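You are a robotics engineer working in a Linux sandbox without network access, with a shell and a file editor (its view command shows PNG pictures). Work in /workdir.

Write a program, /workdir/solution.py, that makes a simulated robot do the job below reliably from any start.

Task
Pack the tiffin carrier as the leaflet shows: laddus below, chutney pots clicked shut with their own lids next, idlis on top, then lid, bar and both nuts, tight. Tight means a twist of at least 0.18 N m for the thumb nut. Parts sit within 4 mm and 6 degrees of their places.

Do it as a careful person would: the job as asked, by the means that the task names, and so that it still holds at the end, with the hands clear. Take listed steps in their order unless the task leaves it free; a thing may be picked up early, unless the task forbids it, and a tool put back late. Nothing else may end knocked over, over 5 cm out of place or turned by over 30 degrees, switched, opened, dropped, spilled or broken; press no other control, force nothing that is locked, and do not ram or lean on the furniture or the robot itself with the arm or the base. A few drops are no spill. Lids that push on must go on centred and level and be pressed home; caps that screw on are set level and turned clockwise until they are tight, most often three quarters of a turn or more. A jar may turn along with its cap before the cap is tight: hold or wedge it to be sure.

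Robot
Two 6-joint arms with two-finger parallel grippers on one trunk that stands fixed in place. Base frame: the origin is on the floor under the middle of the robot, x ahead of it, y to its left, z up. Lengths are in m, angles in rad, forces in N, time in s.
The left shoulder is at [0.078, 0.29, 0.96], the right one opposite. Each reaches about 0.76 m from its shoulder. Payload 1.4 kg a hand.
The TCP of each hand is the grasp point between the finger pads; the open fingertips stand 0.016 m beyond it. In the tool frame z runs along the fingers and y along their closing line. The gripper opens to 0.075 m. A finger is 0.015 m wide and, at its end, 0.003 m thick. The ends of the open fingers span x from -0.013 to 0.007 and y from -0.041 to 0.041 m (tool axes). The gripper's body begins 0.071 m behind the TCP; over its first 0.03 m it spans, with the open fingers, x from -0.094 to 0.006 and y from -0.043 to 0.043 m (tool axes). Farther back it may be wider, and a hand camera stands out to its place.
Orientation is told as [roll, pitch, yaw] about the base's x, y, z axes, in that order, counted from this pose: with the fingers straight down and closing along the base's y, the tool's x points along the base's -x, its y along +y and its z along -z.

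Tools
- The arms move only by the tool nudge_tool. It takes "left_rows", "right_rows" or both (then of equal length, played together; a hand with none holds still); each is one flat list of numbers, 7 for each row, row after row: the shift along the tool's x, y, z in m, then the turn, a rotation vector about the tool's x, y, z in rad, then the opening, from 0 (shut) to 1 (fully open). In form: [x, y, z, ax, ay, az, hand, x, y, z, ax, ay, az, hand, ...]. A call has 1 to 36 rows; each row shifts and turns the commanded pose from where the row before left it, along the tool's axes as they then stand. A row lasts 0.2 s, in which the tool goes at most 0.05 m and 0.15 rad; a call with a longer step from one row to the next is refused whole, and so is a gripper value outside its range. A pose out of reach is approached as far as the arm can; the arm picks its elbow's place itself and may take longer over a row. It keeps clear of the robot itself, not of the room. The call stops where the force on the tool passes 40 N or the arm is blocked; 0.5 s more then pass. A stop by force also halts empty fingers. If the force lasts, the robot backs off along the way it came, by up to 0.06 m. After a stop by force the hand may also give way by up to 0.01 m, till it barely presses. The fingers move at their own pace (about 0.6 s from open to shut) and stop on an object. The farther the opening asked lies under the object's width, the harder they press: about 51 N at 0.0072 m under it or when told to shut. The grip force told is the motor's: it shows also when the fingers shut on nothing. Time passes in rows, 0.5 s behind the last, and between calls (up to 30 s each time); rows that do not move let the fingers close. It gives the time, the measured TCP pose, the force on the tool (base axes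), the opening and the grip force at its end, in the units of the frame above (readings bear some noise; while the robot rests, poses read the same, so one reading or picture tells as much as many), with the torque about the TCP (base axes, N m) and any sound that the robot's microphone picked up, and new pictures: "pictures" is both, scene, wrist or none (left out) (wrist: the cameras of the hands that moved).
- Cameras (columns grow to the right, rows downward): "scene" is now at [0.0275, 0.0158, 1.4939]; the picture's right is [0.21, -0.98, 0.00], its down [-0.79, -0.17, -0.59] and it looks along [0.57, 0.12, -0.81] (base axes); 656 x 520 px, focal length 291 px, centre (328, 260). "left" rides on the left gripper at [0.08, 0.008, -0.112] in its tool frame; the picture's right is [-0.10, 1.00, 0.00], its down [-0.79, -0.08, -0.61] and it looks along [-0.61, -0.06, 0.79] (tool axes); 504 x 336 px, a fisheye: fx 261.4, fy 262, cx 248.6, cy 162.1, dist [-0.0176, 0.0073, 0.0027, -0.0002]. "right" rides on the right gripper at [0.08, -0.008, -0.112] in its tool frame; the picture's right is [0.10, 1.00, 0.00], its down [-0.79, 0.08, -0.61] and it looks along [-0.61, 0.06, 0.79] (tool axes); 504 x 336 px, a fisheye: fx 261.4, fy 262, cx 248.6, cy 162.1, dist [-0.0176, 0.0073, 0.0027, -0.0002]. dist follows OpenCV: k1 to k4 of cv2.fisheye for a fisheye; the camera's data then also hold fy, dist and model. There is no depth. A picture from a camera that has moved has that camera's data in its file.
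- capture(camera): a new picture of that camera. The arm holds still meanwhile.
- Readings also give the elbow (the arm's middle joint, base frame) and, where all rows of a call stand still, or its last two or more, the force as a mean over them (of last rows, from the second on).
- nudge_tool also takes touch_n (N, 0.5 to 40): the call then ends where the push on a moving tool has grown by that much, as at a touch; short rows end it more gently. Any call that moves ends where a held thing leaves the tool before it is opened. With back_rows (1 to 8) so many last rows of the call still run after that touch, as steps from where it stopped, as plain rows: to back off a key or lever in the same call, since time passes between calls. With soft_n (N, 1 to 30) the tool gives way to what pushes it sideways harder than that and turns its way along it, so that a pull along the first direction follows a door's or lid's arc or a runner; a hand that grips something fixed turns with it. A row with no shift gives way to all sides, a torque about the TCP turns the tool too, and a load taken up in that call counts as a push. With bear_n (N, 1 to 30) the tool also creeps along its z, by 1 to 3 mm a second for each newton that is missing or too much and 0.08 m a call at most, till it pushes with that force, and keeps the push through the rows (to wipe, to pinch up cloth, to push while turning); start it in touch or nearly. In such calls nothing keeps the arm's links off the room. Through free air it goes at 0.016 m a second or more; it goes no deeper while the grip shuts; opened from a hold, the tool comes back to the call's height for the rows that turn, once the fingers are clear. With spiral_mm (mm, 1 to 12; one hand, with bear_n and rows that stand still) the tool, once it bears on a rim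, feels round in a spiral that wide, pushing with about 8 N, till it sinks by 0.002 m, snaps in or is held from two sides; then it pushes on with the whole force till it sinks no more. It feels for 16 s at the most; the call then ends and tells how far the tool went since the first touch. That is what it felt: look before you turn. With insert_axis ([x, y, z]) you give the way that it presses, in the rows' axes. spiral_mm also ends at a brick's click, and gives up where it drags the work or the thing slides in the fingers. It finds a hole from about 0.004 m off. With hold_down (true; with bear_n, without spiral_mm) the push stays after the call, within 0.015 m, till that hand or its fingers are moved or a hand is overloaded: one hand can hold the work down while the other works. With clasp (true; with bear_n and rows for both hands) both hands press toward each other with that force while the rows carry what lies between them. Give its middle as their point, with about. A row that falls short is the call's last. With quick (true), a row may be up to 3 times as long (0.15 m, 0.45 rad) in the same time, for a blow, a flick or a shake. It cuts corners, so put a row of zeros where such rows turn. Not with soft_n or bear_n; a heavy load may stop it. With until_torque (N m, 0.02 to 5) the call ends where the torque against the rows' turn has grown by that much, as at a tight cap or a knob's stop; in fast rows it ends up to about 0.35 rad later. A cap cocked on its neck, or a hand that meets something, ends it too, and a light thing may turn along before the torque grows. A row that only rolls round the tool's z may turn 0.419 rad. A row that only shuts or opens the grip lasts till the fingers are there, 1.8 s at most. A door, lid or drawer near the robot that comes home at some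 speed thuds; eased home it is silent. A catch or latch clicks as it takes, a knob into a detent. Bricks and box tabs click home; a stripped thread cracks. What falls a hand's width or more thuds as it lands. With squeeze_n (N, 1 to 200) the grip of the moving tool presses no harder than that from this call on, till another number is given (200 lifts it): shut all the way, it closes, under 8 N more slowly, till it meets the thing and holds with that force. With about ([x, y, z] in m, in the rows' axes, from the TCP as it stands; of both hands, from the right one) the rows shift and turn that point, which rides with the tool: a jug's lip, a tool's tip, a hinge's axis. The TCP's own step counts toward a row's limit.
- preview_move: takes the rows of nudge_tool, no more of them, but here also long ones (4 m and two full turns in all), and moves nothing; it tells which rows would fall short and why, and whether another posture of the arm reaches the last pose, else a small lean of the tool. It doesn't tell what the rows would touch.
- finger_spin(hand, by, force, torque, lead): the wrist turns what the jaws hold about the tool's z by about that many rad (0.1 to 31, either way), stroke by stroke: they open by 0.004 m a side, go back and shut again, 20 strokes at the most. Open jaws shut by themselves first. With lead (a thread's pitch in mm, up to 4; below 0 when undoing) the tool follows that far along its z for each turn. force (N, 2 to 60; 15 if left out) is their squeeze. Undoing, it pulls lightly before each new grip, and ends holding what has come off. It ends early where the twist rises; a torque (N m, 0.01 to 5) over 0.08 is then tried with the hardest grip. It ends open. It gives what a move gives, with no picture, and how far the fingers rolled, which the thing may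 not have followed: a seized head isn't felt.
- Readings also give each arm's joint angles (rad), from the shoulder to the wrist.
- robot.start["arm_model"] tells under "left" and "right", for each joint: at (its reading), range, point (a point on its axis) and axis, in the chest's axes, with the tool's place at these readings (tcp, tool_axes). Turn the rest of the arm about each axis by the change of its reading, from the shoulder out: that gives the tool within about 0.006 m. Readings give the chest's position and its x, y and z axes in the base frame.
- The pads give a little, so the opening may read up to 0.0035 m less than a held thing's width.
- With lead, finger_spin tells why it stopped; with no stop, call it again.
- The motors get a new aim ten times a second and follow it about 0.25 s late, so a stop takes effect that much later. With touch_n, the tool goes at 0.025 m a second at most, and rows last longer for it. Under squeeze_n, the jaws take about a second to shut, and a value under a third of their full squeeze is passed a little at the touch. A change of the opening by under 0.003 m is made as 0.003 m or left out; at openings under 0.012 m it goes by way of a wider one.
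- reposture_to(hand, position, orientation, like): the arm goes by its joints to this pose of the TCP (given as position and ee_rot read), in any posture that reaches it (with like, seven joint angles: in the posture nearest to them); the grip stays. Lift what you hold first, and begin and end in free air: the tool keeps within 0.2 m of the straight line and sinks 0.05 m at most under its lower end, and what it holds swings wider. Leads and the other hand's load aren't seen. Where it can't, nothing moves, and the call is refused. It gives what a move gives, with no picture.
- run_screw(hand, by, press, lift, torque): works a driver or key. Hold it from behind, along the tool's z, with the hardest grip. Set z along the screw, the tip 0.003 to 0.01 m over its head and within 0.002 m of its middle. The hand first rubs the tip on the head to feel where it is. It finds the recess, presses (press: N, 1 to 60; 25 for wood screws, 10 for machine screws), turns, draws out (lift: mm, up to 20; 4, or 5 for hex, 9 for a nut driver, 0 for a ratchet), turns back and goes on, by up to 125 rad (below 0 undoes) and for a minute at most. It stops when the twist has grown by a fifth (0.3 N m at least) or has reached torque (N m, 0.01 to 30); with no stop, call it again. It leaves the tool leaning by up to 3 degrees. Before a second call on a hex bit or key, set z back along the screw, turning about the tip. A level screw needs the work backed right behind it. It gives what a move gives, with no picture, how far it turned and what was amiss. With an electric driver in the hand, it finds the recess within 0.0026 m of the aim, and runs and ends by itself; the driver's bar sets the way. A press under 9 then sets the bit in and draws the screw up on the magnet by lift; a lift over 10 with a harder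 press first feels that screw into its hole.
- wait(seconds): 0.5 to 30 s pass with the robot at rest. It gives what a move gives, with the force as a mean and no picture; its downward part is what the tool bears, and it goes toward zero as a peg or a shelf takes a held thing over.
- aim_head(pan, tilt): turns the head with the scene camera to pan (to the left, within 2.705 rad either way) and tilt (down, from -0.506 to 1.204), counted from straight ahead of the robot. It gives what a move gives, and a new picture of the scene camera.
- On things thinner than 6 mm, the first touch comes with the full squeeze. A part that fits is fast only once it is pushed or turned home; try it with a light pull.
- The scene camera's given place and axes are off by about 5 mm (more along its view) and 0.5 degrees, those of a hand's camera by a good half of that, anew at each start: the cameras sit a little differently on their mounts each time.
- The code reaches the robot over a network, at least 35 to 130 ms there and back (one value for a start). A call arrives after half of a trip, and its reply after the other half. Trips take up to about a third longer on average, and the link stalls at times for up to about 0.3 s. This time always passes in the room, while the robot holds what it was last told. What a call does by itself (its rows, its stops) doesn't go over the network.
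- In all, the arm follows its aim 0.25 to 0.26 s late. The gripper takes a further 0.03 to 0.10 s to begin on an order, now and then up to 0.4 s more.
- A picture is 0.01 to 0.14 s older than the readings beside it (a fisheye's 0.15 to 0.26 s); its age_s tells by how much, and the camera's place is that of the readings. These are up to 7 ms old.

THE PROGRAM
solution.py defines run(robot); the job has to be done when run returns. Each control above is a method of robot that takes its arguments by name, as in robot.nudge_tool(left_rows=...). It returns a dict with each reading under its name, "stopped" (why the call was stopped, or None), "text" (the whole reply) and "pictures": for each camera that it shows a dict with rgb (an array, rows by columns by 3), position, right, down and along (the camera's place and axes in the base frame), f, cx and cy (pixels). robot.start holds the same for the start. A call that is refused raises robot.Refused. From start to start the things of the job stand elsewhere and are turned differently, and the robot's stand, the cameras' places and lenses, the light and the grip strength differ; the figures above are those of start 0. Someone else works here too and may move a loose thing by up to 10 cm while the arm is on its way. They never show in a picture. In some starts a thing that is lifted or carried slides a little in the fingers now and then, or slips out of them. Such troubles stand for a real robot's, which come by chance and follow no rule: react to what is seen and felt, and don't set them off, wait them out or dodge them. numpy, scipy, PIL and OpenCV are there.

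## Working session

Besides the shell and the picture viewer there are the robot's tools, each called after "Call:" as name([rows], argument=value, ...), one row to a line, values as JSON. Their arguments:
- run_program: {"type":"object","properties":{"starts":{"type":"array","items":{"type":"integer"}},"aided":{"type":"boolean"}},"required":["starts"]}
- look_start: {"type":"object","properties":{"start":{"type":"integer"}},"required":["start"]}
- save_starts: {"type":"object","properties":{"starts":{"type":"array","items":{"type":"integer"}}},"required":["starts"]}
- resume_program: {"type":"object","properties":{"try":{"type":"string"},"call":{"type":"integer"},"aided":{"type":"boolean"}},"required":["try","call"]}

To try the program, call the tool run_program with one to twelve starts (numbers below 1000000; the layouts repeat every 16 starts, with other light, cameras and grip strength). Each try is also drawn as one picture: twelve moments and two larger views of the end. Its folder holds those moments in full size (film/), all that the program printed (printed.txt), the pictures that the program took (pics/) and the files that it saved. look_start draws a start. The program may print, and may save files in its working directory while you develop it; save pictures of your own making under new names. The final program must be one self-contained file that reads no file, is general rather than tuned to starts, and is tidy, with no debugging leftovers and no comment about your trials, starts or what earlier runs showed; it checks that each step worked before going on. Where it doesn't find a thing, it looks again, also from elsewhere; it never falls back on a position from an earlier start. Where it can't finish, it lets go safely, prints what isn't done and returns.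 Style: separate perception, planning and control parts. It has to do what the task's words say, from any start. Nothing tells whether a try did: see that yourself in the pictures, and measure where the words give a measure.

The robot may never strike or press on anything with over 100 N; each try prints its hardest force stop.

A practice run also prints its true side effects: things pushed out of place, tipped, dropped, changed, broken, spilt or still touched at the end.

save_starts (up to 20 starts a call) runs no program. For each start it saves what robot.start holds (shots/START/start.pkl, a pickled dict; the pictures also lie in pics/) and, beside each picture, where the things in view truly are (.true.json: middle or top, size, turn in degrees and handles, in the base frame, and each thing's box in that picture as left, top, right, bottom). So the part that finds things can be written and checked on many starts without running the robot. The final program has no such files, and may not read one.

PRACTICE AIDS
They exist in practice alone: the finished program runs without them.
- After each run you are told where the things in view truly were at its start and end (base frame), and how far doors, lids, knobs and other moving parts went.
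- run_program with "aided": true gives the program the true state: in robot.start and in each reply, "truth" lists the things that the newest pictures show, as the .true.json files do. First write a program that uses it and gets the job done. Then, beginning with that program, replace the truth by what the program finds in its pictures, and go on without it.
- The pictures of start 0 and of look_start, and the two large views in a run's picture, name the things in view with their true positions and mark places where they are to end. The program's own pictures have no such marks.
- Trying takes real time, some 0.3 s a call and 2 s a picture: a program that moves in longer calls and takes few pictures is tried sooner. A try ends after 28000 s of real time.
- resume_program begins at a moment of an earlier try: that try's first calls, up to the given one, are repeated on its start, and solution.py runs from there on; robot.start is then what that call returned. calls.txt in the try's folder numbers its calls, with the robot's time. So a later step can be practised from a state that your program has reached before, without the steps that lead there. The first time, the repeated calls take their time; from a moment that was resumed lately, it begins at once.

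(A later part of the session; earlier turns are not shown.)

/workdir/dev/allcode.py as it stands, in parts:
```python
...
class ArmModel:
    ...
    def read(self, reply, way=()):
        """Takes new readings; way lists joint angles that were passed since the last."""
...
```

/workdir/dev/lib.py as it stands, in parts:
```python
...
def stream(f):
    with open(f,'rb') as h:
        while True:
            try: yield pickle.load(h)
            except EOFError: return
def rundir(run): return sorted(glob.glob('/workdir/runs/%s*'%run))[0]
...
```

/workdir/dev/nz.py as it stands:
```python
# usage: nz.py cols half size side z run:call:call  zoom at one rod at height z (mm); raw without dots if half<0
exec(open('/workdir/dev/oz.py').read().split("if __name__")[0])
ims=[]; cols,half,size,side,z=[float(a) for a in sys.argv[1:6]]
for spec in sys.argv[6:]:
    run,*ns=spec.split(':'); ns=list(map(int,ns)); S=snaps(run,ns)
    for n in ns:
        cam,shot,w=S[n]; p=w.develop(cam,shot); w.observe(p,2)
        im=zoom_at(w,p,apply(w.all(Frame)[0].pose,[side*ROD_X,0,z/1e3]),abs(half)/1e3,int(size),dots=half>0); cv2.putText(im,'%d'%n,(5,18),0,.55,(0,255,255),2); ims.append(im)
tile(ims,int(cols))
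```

```bash
cd /workdir; cut -c1-170 runs/020_start2/log.txt | grep -v -E "pulse \[|CHECKP|look r|settle|move r" | sed 's/  */ /g; s/\. / /g' | head -120
```

```text
[517] nut in hand [ 5.7 0.1 22.3] tilt 0.51 w 24.2
[517] range [-87.4 202.6]
[524] before dip [-0.3 0 2.6] lean 0.3 share 0.97
[525] dip [-0.3 0.5 -8.5] lean 1.5 share 0.97
[526] seen [-0.5 0.9 -8.4] lean 1.3 share 0.83
[527] turned -2.798 of -2.800 err [ 1.1 -0.8 -0.8] ax 0.19 lag [ 9.2 36 -6.6 14.4 -2.7 12.7] T [0.1, 0.09, 0.13] F [-6.7, -10.8, -1.1] w 24.2 52.0
[527] turn [ 0.9 1.2 -9.3] lean 1.3 share 0.83
[530] seen [ 1 0.7 -8.3] lean 0.3 share 0.94
[532] turned 2.966 of 2.958 err [-0.3 0.3 -1.2] ax -0.24 lag [ 10.7 31.8 -18.1 13.8 20 -8.2] T [0.1, 0.01, -0.11] F [-12.9, -6.2, -4.4] w 37.2 0.1
[534] stroke 0 [ 0.6 0.3 -8 ] lean 0.4 share 0.78 frame [369.5 -20.1] -47.2 true frame [370 -20.] -47.0| t
[536] turned -3.193 of -3.200 err [-0.5 1 -1 ] ax 0.15 lag [ 6.2 35.9 -26.9 23.1 14 19.1] T [0.18, -0.05, 0.08] F [-10.1, -8.5, 0.3] w 25.0 12.7
[538] turned 3.190 of 3.188 err [ 0.6 -0.5 -1 ] ax -0.12 lag [-10 28.5 -15.3 12.1 -19.3 -11.7] T [-0.12, -0.11, -0.08] F [-8.4, -2.9, -2.1] w 37.0 0.1
[540] stroke 1 [ 0.6 0.2 -8.5] lean 0.4 share 0.78 frame [369.8 -20.2] -47.4 true frame [370 -20.] -47.0| t
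[542] turned -0.536 of -0.533 err [ 0.3 -0.6 0.3] ax 0.08 lag [ -1.7 -28 12 -8.4 16.6 13.1] T [0.0, 0.19, 0.04] F [7.4, 5.1, 0.6] w 25.0 13.8
[543] turned -0.531 of -0.533 err [-0.7 1.9 -0.1] ax 0.12 lag [ 8.2 -28.7 12.2 -6.9 21.7 15.3] T [0.07, 0.17, 0.11] F [8.3, 3.8, -0.7] w 25.0 13.3
[544] turned -0.530 of -0.533 err [-0.6 -0.2 -0.1] ax 0.16 lag [ 8.9 -22 7.1 -10.3 13.9 16.8] T [0.04, 0.1, 0.17] F [7.9, 4.1, 0.5] w 25.0 12.5
[545] turned -0.528 of -0.533 err [-0.6 0 -1 ] ax 0.22 lag [ 10.1 33.6 -24.3 19.1 18.7 20.1] T [0.2, -0.06, 0.16] F [-9.7, -8.9, 0.3] w 24.8 13.0
[546] turned -0.534 of -0.533 err [-0.7 -0.4 -0.1] ax 0.18 lag [ 2.2 32 -17.6 10.5 20.2 15 ] T [0.1, 0.07, 0.12] F [-9.4, -8.1, -0.2] w 25.0 12.7
[547] turned -0.533 of -0.533 err [ 0.3 -2.2 -0.1] ax 0.11 lag [ -9.2 33.5 -19 11.4 8.1 19.3] T [-0.07, -0.09, 0.09] F [-6.8, -3.7, 0.5] w 25.0 13.1
[549] turned 3.200 of 3.197 err [ 1.4 -0.1 -0.8] ax -0.08 lag [ -9.6 26.8 -12.1 11.8 -19.3 -11.3] T [-0.09, -0.1, -0.05] F [-6.8, -2.3, -1.3] w 37.9 0.0
[551] stroke 2 [ 0.7 0.2 -9 ] lean 0.5 share 0.78 frame [368.9 -19.7] -47.1 true frame [370 -20.] -47.0| t
[553] turned -3.200 of -3.200 err [-1.3 2.2 -1.2] ax 0.22 lag [ 6.4 39.9 -35.1 28.7 21.6 12.4] T [0.13, 0.06, 0.14] F [-9.1, -8.1, -0.8] w 25.0 10.0
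[555] turned 3.264 of 3.256 err [ 0.9 -0.1 -0.9] ax -0.17 lag [ -0.8 31.2 -19.4 16.8 -8.3 -8.5] T [0.0, -0.08, -0.12] F [-10.9, -5.5, -4.2] w 37.9 0.1
[557] stroke 3 [ 0.6 0.2 -9.5] lean 0.5 share 0.80 frame [369.5 -20.2] -47.2 true frame [370 -20.] -47.0| t
[560] turned -3.248 of -3.250 err [-0.9 0.6 -1 ] ax 0.16 lag [ -1.9 28.1 -15.4 9.6 17.1 13.9] T [0.13, -0.11, 0.1] F [-11.2, -7.4, 0.9] w 25.0 11.0
[562] turned 3.242 of 3.243 err [ 0.4 -0.9 -0.5] ax -0.15 lag [-11.1 29.9 -16.7 11.8 -21.9 -15.8] T [-0.04, -0.13, -0.09] F [-12.0, -4.8, -4.1] w 38.0 0.0
[564] stroke 4 [ 0.7 0.2 -10.1] lean 0.5 share 0.80 frame [368.6 -20 ] -47.2 true frame [370 -20.] -47.0| t
[566] turned -3.256 of -3.250 err [-0.5 -0 -1.1] ax 0.12 lag [ -8.2 33.2 -23.1 15.5 17.8 7.6] T [0.16, -0.07, 0.06] F [-11.1, -7.7, -0.7] w 25.2 11.8
[568] turned 3.252 of 3.251 err [ 0.5 -0.4 -1.3] ax -0.11 lag [-11 30.4 -19.8 15.8 -20.4 -12.3] T [-0.05, -0.09, -0.07] F [-7.4, -3.4, -2.4] w 37.2 0.1
[570] stroke 5 [ 0.7 0.2 -10.6] lean 0.5 share 0.78 frame [368.8 -19.7] -47.3 true frame [370 -20.] -47.0| t
[575] turned -3.299 of -3.300 err [ 0.1 -1 -1.1] ax 0.15 lag [-12.5 34 -24.7 18.4 -6.2 15.4] T [-0.06, -0.11, 0.12] F [-9.8, -5.3, -0.2] w 25.2 12.7
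[577] turned 3.296 of 3.297 err [-0.2 -0.7 -0.8] ax -0.17 lag [-11.8 32.5 -21.4 14.7 -22 -15 ] T [-0.06, -0.08, -0.11] F [-11.9, -5.8, -3.8] w 37.2 0.1
[579] stroke 6 [ 0.7 0.2 -11.1] lean 0.5 share 0.80 frame [368.9 -19.6] -47.3 true frame [370 -20.] -47.0| t
[581] turned -3.295 of -3.300 err [-0.9 1.1 -1.2] ax 0.15 lag [ 5.1 29.7 -18.3 13.5 8.1 13 ] T [0.15, 0.0, 0.08] F [-9.6, -8.6, 0.2] w 25.2 12.6
[583] turned 3.295 of 3.296 err [ 0.6 -1.3 -0.6] ax -0.16 lag [ -9.2 30.7 -17.6 12.3 -17.2 -13 ] T [-0.06, -0.1, -0.1] F [-11.4, -4.5, -3.4] w 37.2 0.1
[585] stroke 7 [ 0.8 0.2 -11.5] lean 0.6 share 0.80 frame [369.5 -20.1] -47.4 true frame [370 -20.] -47.0| t
[588] turned -3.303 of -3.300 err [-1.8 2.2 -1.2] ax 0.18 lag [ -0.6 29.6 -18 11.9 26 9.4] T [0.17, -0.08, 0.1] F [-10.4, -8.8, -0.8] w 24.8 13.0
[590] turned 3.315 of 3.309 err [-0.7 0.5 -0.5] ax -0.20 lag [ -1.6 33 -21 14.5 -17.7 -10.2] T [-0.03, -0.11, -0.16] F [-11.5, -6.0, -4.1] w 37.8 0.2
[592] stroke 8 [ 0.9 0.1 -12 ] lean 0.6 share 0.82 frame [369.7 -20.3] -47.5 true frame [370 -20.] -47.0| t
[594] turned -3.295 of -3.300 err [-0.8 1.8 -0.8] ax 0.19 lag [ 5.1 33.3 -22.9 19.1 11.4 13.6] T [0.25, -0.03, 0.12] F [-8.9, -8.7, -0.3] w 25.1 11.2
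[596] turned 3.293 of 3.291 err [ 0.6 -1.2 -0.7] ax -0.14 lag [ -6.3 32.9 -21.9 15.8 -15.2 -10.2] T [-0.01, -0.13, -0.07] F [-12.0, -6.4, -4.0] w 37.1 0.0
[598] stroke 9 [ 0.9 0.1 -12.5] lean 0.7 share 0.80 frame [369.4 -19.8] -47.4 true frame [370 -20.] -47.0| t
[601] turned -3.299 of -3.300 err [-1.2 2.3 -0.6] ax 0.18 lag [ 5.8 33 -21.8 17.4 15.3 9.9] T [0.18, -0.07, 0.1] F [-9.5, -8.6, 0.8] w 25.3 13.0
[603] turned 3.307 of 3.310 err [ 1 -0.5 -0.3] ax -0.12 lag [ -8.5 32.5 -19.7 17.5 -13.9 -15.5] T [-0.01, -0.06, -0.07] F [-8.7, -3.7, -3.1] w 37.3 0.1
[605] stroke 10 [ 1 0.1 -13 ] lean 0.7 share 0.93 frame [369.6 -20.4] -47.4 true frame [370 -20.] -47.0| t
[608] turned -3.289 of -3.300 err [-1.6 3.2 -0.8] ax 0.20 lag [ 4.3 34.7 -25.1 22.5 17.2 18.4] T [0.08, 0.16, 0.12] F [-8.1, -7.1, 0.2] w 25.1 13.0
[610] turned 3.299 of 3.294 err [-0.4 2.1 -0.9] ax -0.09 lag [ 7.7 29.4 -16.8 16.2 -12.1 -14.6] T [0.01, -0.1, -0.07] F [-10.1, -7.5, -2.6] w 37.1 0.0
[612] stroke 11 [ 1.1 0.1 -13.5] lean 0.7 share 0.93 frame [369.5 -20.1] -47.5 true frame [370 -20.] -47.0| t
[614] turned -3.339 of -3.350 err [-2 3.9 -1.3] ax 0.28 lag [ 1.3 29.2 -18.9 17.8 -5 16.1] T [0.02, -0.06, 0.18] F [-9.6, -8.7, -0.3] w 24.8 13.4
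[616] turned 3.387 of 3.389 err [ 0.3 -0.7 -0.8] ax -0.16 lag [ -9.3 28.1 -15.3 12 -4.7 -15 ] T [0.07, -0.04, -0.1] F [-11.8, -6.1, -4.2] w 37.8 0.1
[618] stroke 12 [ 1.1 0.1 -14 ] lean 0.7 share 0.80 frame [369.5 -20.5] -47.5 true frame [370 -20.] -47.0| t
[622] turned -3.391 of -3.400 err [-0.3 0.3 -0.6] ax 0.21 lag [ 2.4 36.5 -28.1 23.5 -15.7 14.9] T [0.03, -0.1, 0.15] F [-9.7, -7.8, 0.0] w 25.1 8.4
[624] turned 3.388 of 3.385 err [-0.4 0.8 -0.9] ax -0.14 lag [ 9.2 34.3 -24.7 21.8 17.8 -16.1] T [0.14, 0.02, -0.11] F [-8.1, -5.2, -3.3] w 37.1 0.1
[626] stroke 13 [ 1.1 0.1 -14.5] lean 0.7 share 0.80 frame [369.2 -19.6] -47.6 true frame [370 -20.] -48.0| t
[629] >> nudge_tool stopped in row 7 (right hand): the torque grew by the amount asked; the commanded pose is now the measured one ['stopped in row 7 (right hand): the
[629] turned -0.683 of -3.400 err [-0.3 2.9 0.1] ax -0.12 lag [-4.2 -3 7 3.3 2.2 -3 ] T [0.03, 0.01, -0.12] F [-1.2, -0.3, -0.3] w 25.0 10.0
[633] turned -0.515 of -0.517 err [-0.6 3.4 -2.1] ax 0.09 lag [ 5.4 -36.1 17.7 -8.2 20.4 9.4] T [0.1, 0.06, 0.1] F [8.9, 3.5, 0.8] w 37.9 0.1
[639] cmd 0.020 got 0.017 err [0.4 0.6 0.1] ax 0.11 lag [ 0.5 -6.9 7 -11.4 23.2 18.2] T [0.04, 0.15, 0.11] F [1.1, 0.0, 0.4]
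[640] cmd 0.040 got 0.043 err [0.3 0.6 0.3] ax 0.16 lag [ 0.6 -13 14 -17.5 22 12.7] T [0.03, 0.13, 0.16] F [3.0, 2.5, 1.8]
[641] cmd 0.060 got 0.062 err [0.8 1.7 0.4] ax 0.13 lag [ 0.8 -19 20.7 -14.8 25.6 12.5] T [0.01, 0.16, 0.12] F [5.4, 2.5, 1.6]
[642] cmd 0.080 got 0.082 err [1 0.5 0.3] ax 0.13 lag [ 0.7 -24 23.9 -16.9 19.5 13.2] T [-0.03, 0.15, 0.12] F [7.1, 3.7, 1.6]
[645] cmd 0.020 got 0.008 err [ 0.2 -0.3 0.1] ax 0.18 lag [ 1.4 -6.5 6.5 -12.2 22.8 27.5] T [0.16, 0.21, 0.18] F [-1.0, -1.5, 0.0]
[646] cmd 0.040 got 0.024 err [ 0.2 -0.2 0.1] ax 0.27 lag [ 1.4 -12.5 12.6 -21.6 23.4 31.2] T [0.3, 0.3, 0.26] F [0.8, -2.4, -0.4]
[647] cmd 0.060 got 0.049 err [ 0 -0.3 0.2] ax 0.26 lag [ 1.4 -17.3 17.7 -22 22.5 26.8] T [0.33, 0.08, 0.25] F [1.2, -1.4, 0.0]
[648] cmd 0.080 got 0.063 err [ 0 -0.3 0.4] ax 0.30 lag [ 1.8 -21.2 22.8 -23 23.7 32.7] T [0.18, 0.27, 0.29] F [4.2, 0.9, 0.2]
[649] cmd 0.100 got 0.088 err [ 0 -0.3 0.3] ax 0.28 lag [ 2.5 -24.8 23.5 -22.2 23.3 27.5] T [0.33, 0.33, 0.26] F [9.6, 3.7, 3.0]
[650] cmd 0.120 got 0.102 err [ 0.1 -0.4 0.3] ax 0.29 lag [ 3.5 -28.3 23.6 -22.7 25 34.3] T [0.15, 0.15, 0.27] F [8.9, 4.3, 2.6]
[651] frame [370 -20.] -48.0| t
[652] cmd 0.140 got 0.128 err [ 0.2 -0.3 0.4] ax 0.30 lag [ 3 -31 23.3 -22.1 24.1 29.2] T [0.23, 0.08, 0.28] F [9.2, 4.2, 1.7]
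[653] cmd 0.160 got 0.147 err [ 0.3 -0.4 0.5] ax 0.31 lag [ 3.2 -29.7 18.5 -17.6 23.3 29.4] T [0.12, 0.41, 0.28] F [12.0, 4.6, 3.5]
[654] cmd 0.180 got 0.164 err [ 0.1 -0.5 0.5] ax 0.31 lag [ 3.5 -29.5 18.2 -18.1 24.2 32.3] T [0.12, 0.1, 0.29] F [7.5, 3.0, 0.9]
[655] cmd 0.200 got 0.189 err [ 0.1 -0.5 0.5] ax 0.34 lag [ 3.5 -30 19 -18.6 22.6 27.3] T [0.02, 0.1, 0.32] F [8.2, 3.4, 1.5]
[656] cmd 0.220 got 0.205 err [-0 -0.6 0.4] ax 0.30 lag [ 3.7 -29.9 18.7 -19 23.6 31.8] T [0.09, 0.23, 0.28] F [9.1, 2.6, 2.0]
[657] cmd 0.240 got 0.223 err [-0 -0.6 0.4] ax 0.30 lag [ 3.7 -30.2 19.3 -19.7 23.6 33.7] T [0.27, -0.02, 0.29] F [4.8, 1.3, -1.0]
[658] frame [370 -20.] -48.0| t
[659] cmd 0.260 got 0.243 err [-0.3 -0.5 0.6] ax 0.28 lag [ 4.3 -29.7 18.9 -20.1 24.8 33.4] T [0.2, 0.12, 0.27] F [7.7, 3.3, 0.3]
[660] cmd 0.280 got 0.270 err [-0.1 -0.5 0.6] ax 0.29 lag [ 4.3 -29.3 18 -18.4 22.6 27.2] T [0.23, 0.11, 0.27] F [10.6, 5.1, 2.9]
[661] cmd 0.300 got 0.287 err [-0.1 -0.5 0.6] ax 0.29 lag [ 4.6 -29.7 18.7 -19.3 23.5 29.9] T [0.19, 0.08, 0.28] F [4.9, 1.4, -0.5]
[662] cmd 0.320 got 0.306 err [ 0 -0.5 0.6] ax 0.31 lag [ 5.2 -29.5 18.2 -18.2 23.8 30.7] T [0.2, 0.14, 0.3] F [8.2, 3.3, 1.1]
[663] cmd 0.340 got 0.326 err [ 0 -0.5 0.5] ax 0.29 lag [ 5.4 -29.8 18.5 -18.4 24.1 31.3] T [0.17, 0.18, 0.27] F [10.2, 2.8, 1.7]
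[664] cmd 0.360 got 0.348 err [-0.1 -0.6 0.6] ax 0.31 lag [ 5.3 -29.6 18.4 -18.7 23.2 29.1] T [0.27, 0.17, 0.29] F [10.2, 4.6, 2.1]
[665] frame [370 -20.] -48.0| t
[666] cmd 0.380 got 0.365 err [-0.1 -0.4 0.6] ax 0.29 lag [ 5.7 -30.2 18.8 -19.1 23.9 31 ] T [0.35, 0.01, 0.28] F [4.4, 0.5, -0.5]
[667] cmd 0.400 got 0.384 err [-0.1 -0.5 0.6] ax 0.29 lag [ 5.8 -28.6 16.4 -17 24.1 32.2] T [0.34, 0.13, 0.28] F [9.2, 3.9, 1.9]
[668] cmd 0.420 got 0.402 err [-0.2 -0.5 0.7] ax 0.30 lag [ 6.1 -28.5 16.4 -17.5 24.6 34.1] T [0.33, 0.1, 0.29] F [8.6, 3.5, 3.3]
[669] cmd 0.440 got 0.422 err [-0.2 -0.5 0.6] ax 0.30 lag [ 6.2 -28.4 16.1 -16.9 24.5 33.4] T [0.18, 0.2, 0.29] F [9.4, 3.8, 2.1]
[670] cmd 0.460 got 0.442 err [-0.3 -0.5 0.7] ax 0.32 lag [ 6.4 -28.3 16.2 -17.2 24.5 33.8] T [0.22, 0.18, 0.31] F [9.1, 3.1, 1.5]
[671] cmd 0.480 got 0.461 err [-0.4 -0.7 0.6] ax 0.30 lag [ 6.5 -27.6 14.9 -16.8 24.5 35 ] T [0.3, 0.19, 0.29] F [9.6, 3.9, 2.5]
[672] frame [369 -20.] -48.0| t
[673] cmd 0.500 got 0.478 err [-0.2 -0.4 0.9] ax 0.30 lag [ 6.7 -26.8 14 -15.6 24.7 36.8] T [0.17, 0.1, 0.29] F [9.7, 3.7, 2.7]
[674] cmd 0.520 got 0.504 err [-0.2 -0.3 1 ] ax 0.33 lag [ 6.6 -26.3 13.3 -14.6 23.4 31.4] T [0.29, 0.13, 0.32] F [7.2, 2.0, 2.2]
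[675] cmd 0.540 got 0.520 err [-0.2 -0.3 0.9] ax 0.33 lag [ 6.8 -26.3 12.9 -14.2 24.1 35.2] T [0.3, 0.01, 0.32] F [3.2, -0.6, 0.5]
[676] cmd 0.560 got 0.538 err [-0.3 -0.4 0.9] ax 0.32 lag [ 6.8 -25.8 12.4 -14.1 24.1 36.3] T [0.2, -0.02, 0.32] F [7.0, 3.0, 1.6]
[677] cmd 0.580 got 0.558 err [-0.3 -0.4 0.9] ax 0.32 lag [ 6.8 -25.8 12.2 -14 23.7 36.3] T [0.17, 0.0, 0.31] F [3.7, 0.2, -0.8]
[678] cmd 0.600 got 0.579 err [-0.2 -0.4 0.8] ax 0.36 lag [ 6.5 -25.3 11.5 -13.3 21.7 34.7] T [0.14, 0.01, 0.35] F [2.9, 0.0, -0.7]
[679] frame [369 -20.] -48.0| t
[680] cmd 0.620 got 0.596 err [-0.1 -0.4 0.8] ax 0.32 lag [ 6.5 -22.3 10.4 -11.8 21.9 37.3] T [0.25, 0.01, 0.31] F [3.7, 0.2, 1.1]
[681] cmd 0.640 got 0.619 err [-0.1 -0.4 0.7] ax 0.30 lag [ 6.5 -18.7 9.6 -11.1 20.8 34.3] T [0.1, 0.0, 0.3] F [4.6, 1.1, 0.2]
[682] cmd 0.660 got 0.633 err [-0.2 -0.4 0.6] ax 0.32 lag [ 6.5 -15.4 9 -10.2 21.8 39.9] T [0.02, 0.03, 0.32] F [2.3, 0.2, 0.3]
[683] cmd 0.680 got 0.634 err [-0.3 -0.4 0.5] ax 0.50 lag [ 5.9 -11.2 7.5 -8.5 24.1 57.2] T [-0.01, 0.07, 0.49] F [4.5, 0.6, -0.2]
[684] cmd 0.700 got 0.636 err [-0.3 -0.5 0.5] ax 0.67 lag [ 5.1 -7.3 5.9 -7.7 25.4 74.1] T [0.06, 0.14, 0.66] F [3.9, -0.2, 1.0]
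[685] cmd 0.720 got 0.666 err [-1.5 -0.2 0.5] ax 0.60 lag [ 3.3 -3.4 1.6 -11.4 23.1 62.5] T [0.34, -0.13, 0.58] F [0.9, -3.0, 1.7]
[686] frame [369 -18.] -50.0| t
[689] frame [369 -19.] -50.0| t
```

```bash
cd /workdir && python3 - <<'E'
exec(open('/workdir/dev/lib.py').read())
for run,n0 in (('020_start2',595),('019_start2',636)):
  for n,_,_,r in stream(rundir(run)+'/calls.pkl'):
    if n>n0 and r.get('pictures') and n<760:
        print(run[:3],n,[(x['name'][-3:],x['foot_top_z'],x['tilt']) for x in r['truth'] if x['name'] in('tiffin lid','carrying bar','thumb nut')])
E
python3 dev/nz.py 4 -60 370 1 165 020_start2:605:618:626:630:651:679:686:689
```

```text
020 598 [('lid', [0.884, 0.903], 0), ('bar', [0.891, 0.946], 0), ('nut', [0.908, 0.926], 0)]
020 605 [('lid', [0.884, 0.903], 0), ('bar', [0.891, 0.946], 0), ('nut', [0.907, 0.925], 0)]
020 612 [('lid', [0.884, 0.903], 0), ('bar', [0.891, 0.947], 0), ('nut', [0.907, 0.925], 0)]
020 618 [('lid', [0.883, 0.907], 2), ('bar', [0.89, 0.951], 2), ('nut', [0.906, 0.924], 0)]
020 626 [('lid', [0.882, 0.912], 4), ('bar', [0.889, 0.956], 4), ('nut', [0.906, 0.924], 0)]
020 632 [('lid', [0.882, 0.914], 5), ('bar', [0.888, 0.957], 5), ('nut', [0.906, 0.924], 0)]
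020 635 [('lid', [0.882, 0.914], 5), ('bar', [0.888, 0.957], 5), ('nut', [0.906, 0.924], 0), ('nut', [0.744, 0.762], 0)]
020 651 [('lid', [0.881, 0.914], 5), ('bar', [0.888, 0.958], 5), ('nut', [0.906, 0.924], 0), ('nut', [0.744, 0.762], 0)]
020 658 [('lid', [0.881, 0.914], 5), ('bar', [0.888, 0.958], 5), ('nut', [0.906, 0.924], 0), ('nut', [0.744, 0.762], 0)]
020 665 [('lid', [0.882, 0.914], 5), ('bar', [0.888, 0.958], 5), ('nut', [0.906, 0.924], 0), ('nut', [0.744, 0.762], 0)]
020 672 [('lid', [0.882, 0.914], 5), ('bar', [0.888, 0.958], 5), ('nut', [0.906, 0.924], 0), ('nut', [0.744, 0.762], 0)]
020 679 [('lid', [0.881, 0.914], 5), ('bar', [0.888, 0.958], 5), ('nut', [0.906, 0.924], 0), ('nut', [0.744, 0.762], 0)]
020 686 [('lid', [0.881, 0.914], 5), ('bar', [0.888, 0.958], 5), ('nut', [0.906, 0.924], 0), ('nut', [0.744, 0.762], 0)]
020 689 [('lid', [0.881, 0.914], 5), ('bar', [0.888, 0.958], 5), ('nut', [0.906, 0.924], 0), ('nut', [0.744, 0.762], 0)]
019 640 [('lid', [0.884, 0.903], 0), ('bar', [0.891, 0.946], 0), ('nut', [0.908, 0.926], 0)]
019 645 [('lid', [0.884, 0.903], 0), ('bar', [0.891, 0.946], 0), ('nut', [0.907, 0.925], 0), ('nut', [0.744, 0.762], 0)]
019 652 [('lid', [0.884, 0.903], 0), ('bar', [0.891, 0.946], 0), ('nut', [0.907, 0.925], 0)]
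019 666 [('lid', [0.884, 0.903], 0), ('bar', [0.891, 0.947], 0), ('nut', [0.907, 0.925], 0)]
019 672 [('lid', [0.884, 0.904], 0), ('bar', [0.891, 0.947], 0), ('nut', [0.907, 0.925], 0), ('nut', [0.744, 0.762], 0)]
019 678 [('lid', [0.884, 0.904], 0), ('bar', [0.891, 0.947], 0), ('nut', [0.907, 0.925], 0)]
019 684 [('lid', [0.884, 0.904], 0), ('bar', [0.891, 0.947], 1), ('nut', [0.907, 0.925], 0)]
019 688 [('lid', [0.884, 0.904], 0), ('bar', [0.891, 0.947], 1), ('nut', [0.907, 0.925], 0)]
019 693 [('lid', [0.884, 0.904], 0), ('bar', [0.891, 0.947], 1), ('nut', [0.907, 0.925], 0)]
019 697 [('lid', [0.884, 0.904], 0), ('bar', [0.891, 0.947], 1), ('nut', [0.907, 0.925], 0)]
019 702 [('lid', [0.884, 0.904], 0), ('bar', [0.891, 0.948], 1), ('nut', [0.907, 0.925], 0)]
019 706 [('lid', [0.884, 0.904], 0), ('bar', [0.891, 0.948], 1), ('nut', [0.907, 0.925], 0)]
019 711 [('lid', [0.884, 0.904], 0), ('bar', [0.891, 0.947], 1), ('nut', [0.907, 0.925], 0)]
019 715 [('lid', [0.884, 0.904], 0), ('bar', [0.891, 0.947], 1), ('nut', [0.907, 0.925], 0)]
019 721 [('lid', [0.884, 0.904], 0), ('bar', [0.891, 0.947], 1), ('nut', [0.907, 0.925], 0)]
019 725 [('lid', [0.884, 0.904], 0), ('bar', [0.891, 0.947], 1), ('nut', [0.907, 0.925], 0)]
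019 731 [('lid', [0.884, 0.904], 0), ('bar', [0.891, 0.948], 1), ('nut', [0.907, 0.925], 0), ('nut', [0.744, 0.762], 0)]
019 738 [('lid', [0.884, 0.904], 0), ('bar', [0.891, 0.948], 1), ('nut', [0.907, 0.925], 0)]
019 744 [('lid', [0.884, 0.904], 0), ('bar', [0.891, 0.948], 1), ('nut', [0.907, 0.925], 0)]
019 748 [('lid', [0.884, 0.904], 0), ('bar', [0.891, 0.948], 1), ('nut', [0.907, 0.925], 0)]
019 754 [('lid', [0.884, 0.904], 0), ('bar', [0.891, 0.948], 1), ('nut', [0.907, 0.925], 0)]
019 758 [('lid', [0.884, 0.904], 0), ('bar', [0.891, 0.948], 1), ('nut', [0.907, 0.925], 0)]Traceback (most recent call last):
  File "/workdir/dev/nz.py", line 7, in <module>
    cam,shot,w=S[n]; p=w.develop(cam,shot); w.observe(p,2)
               ~^^^
KeyError: 630
```

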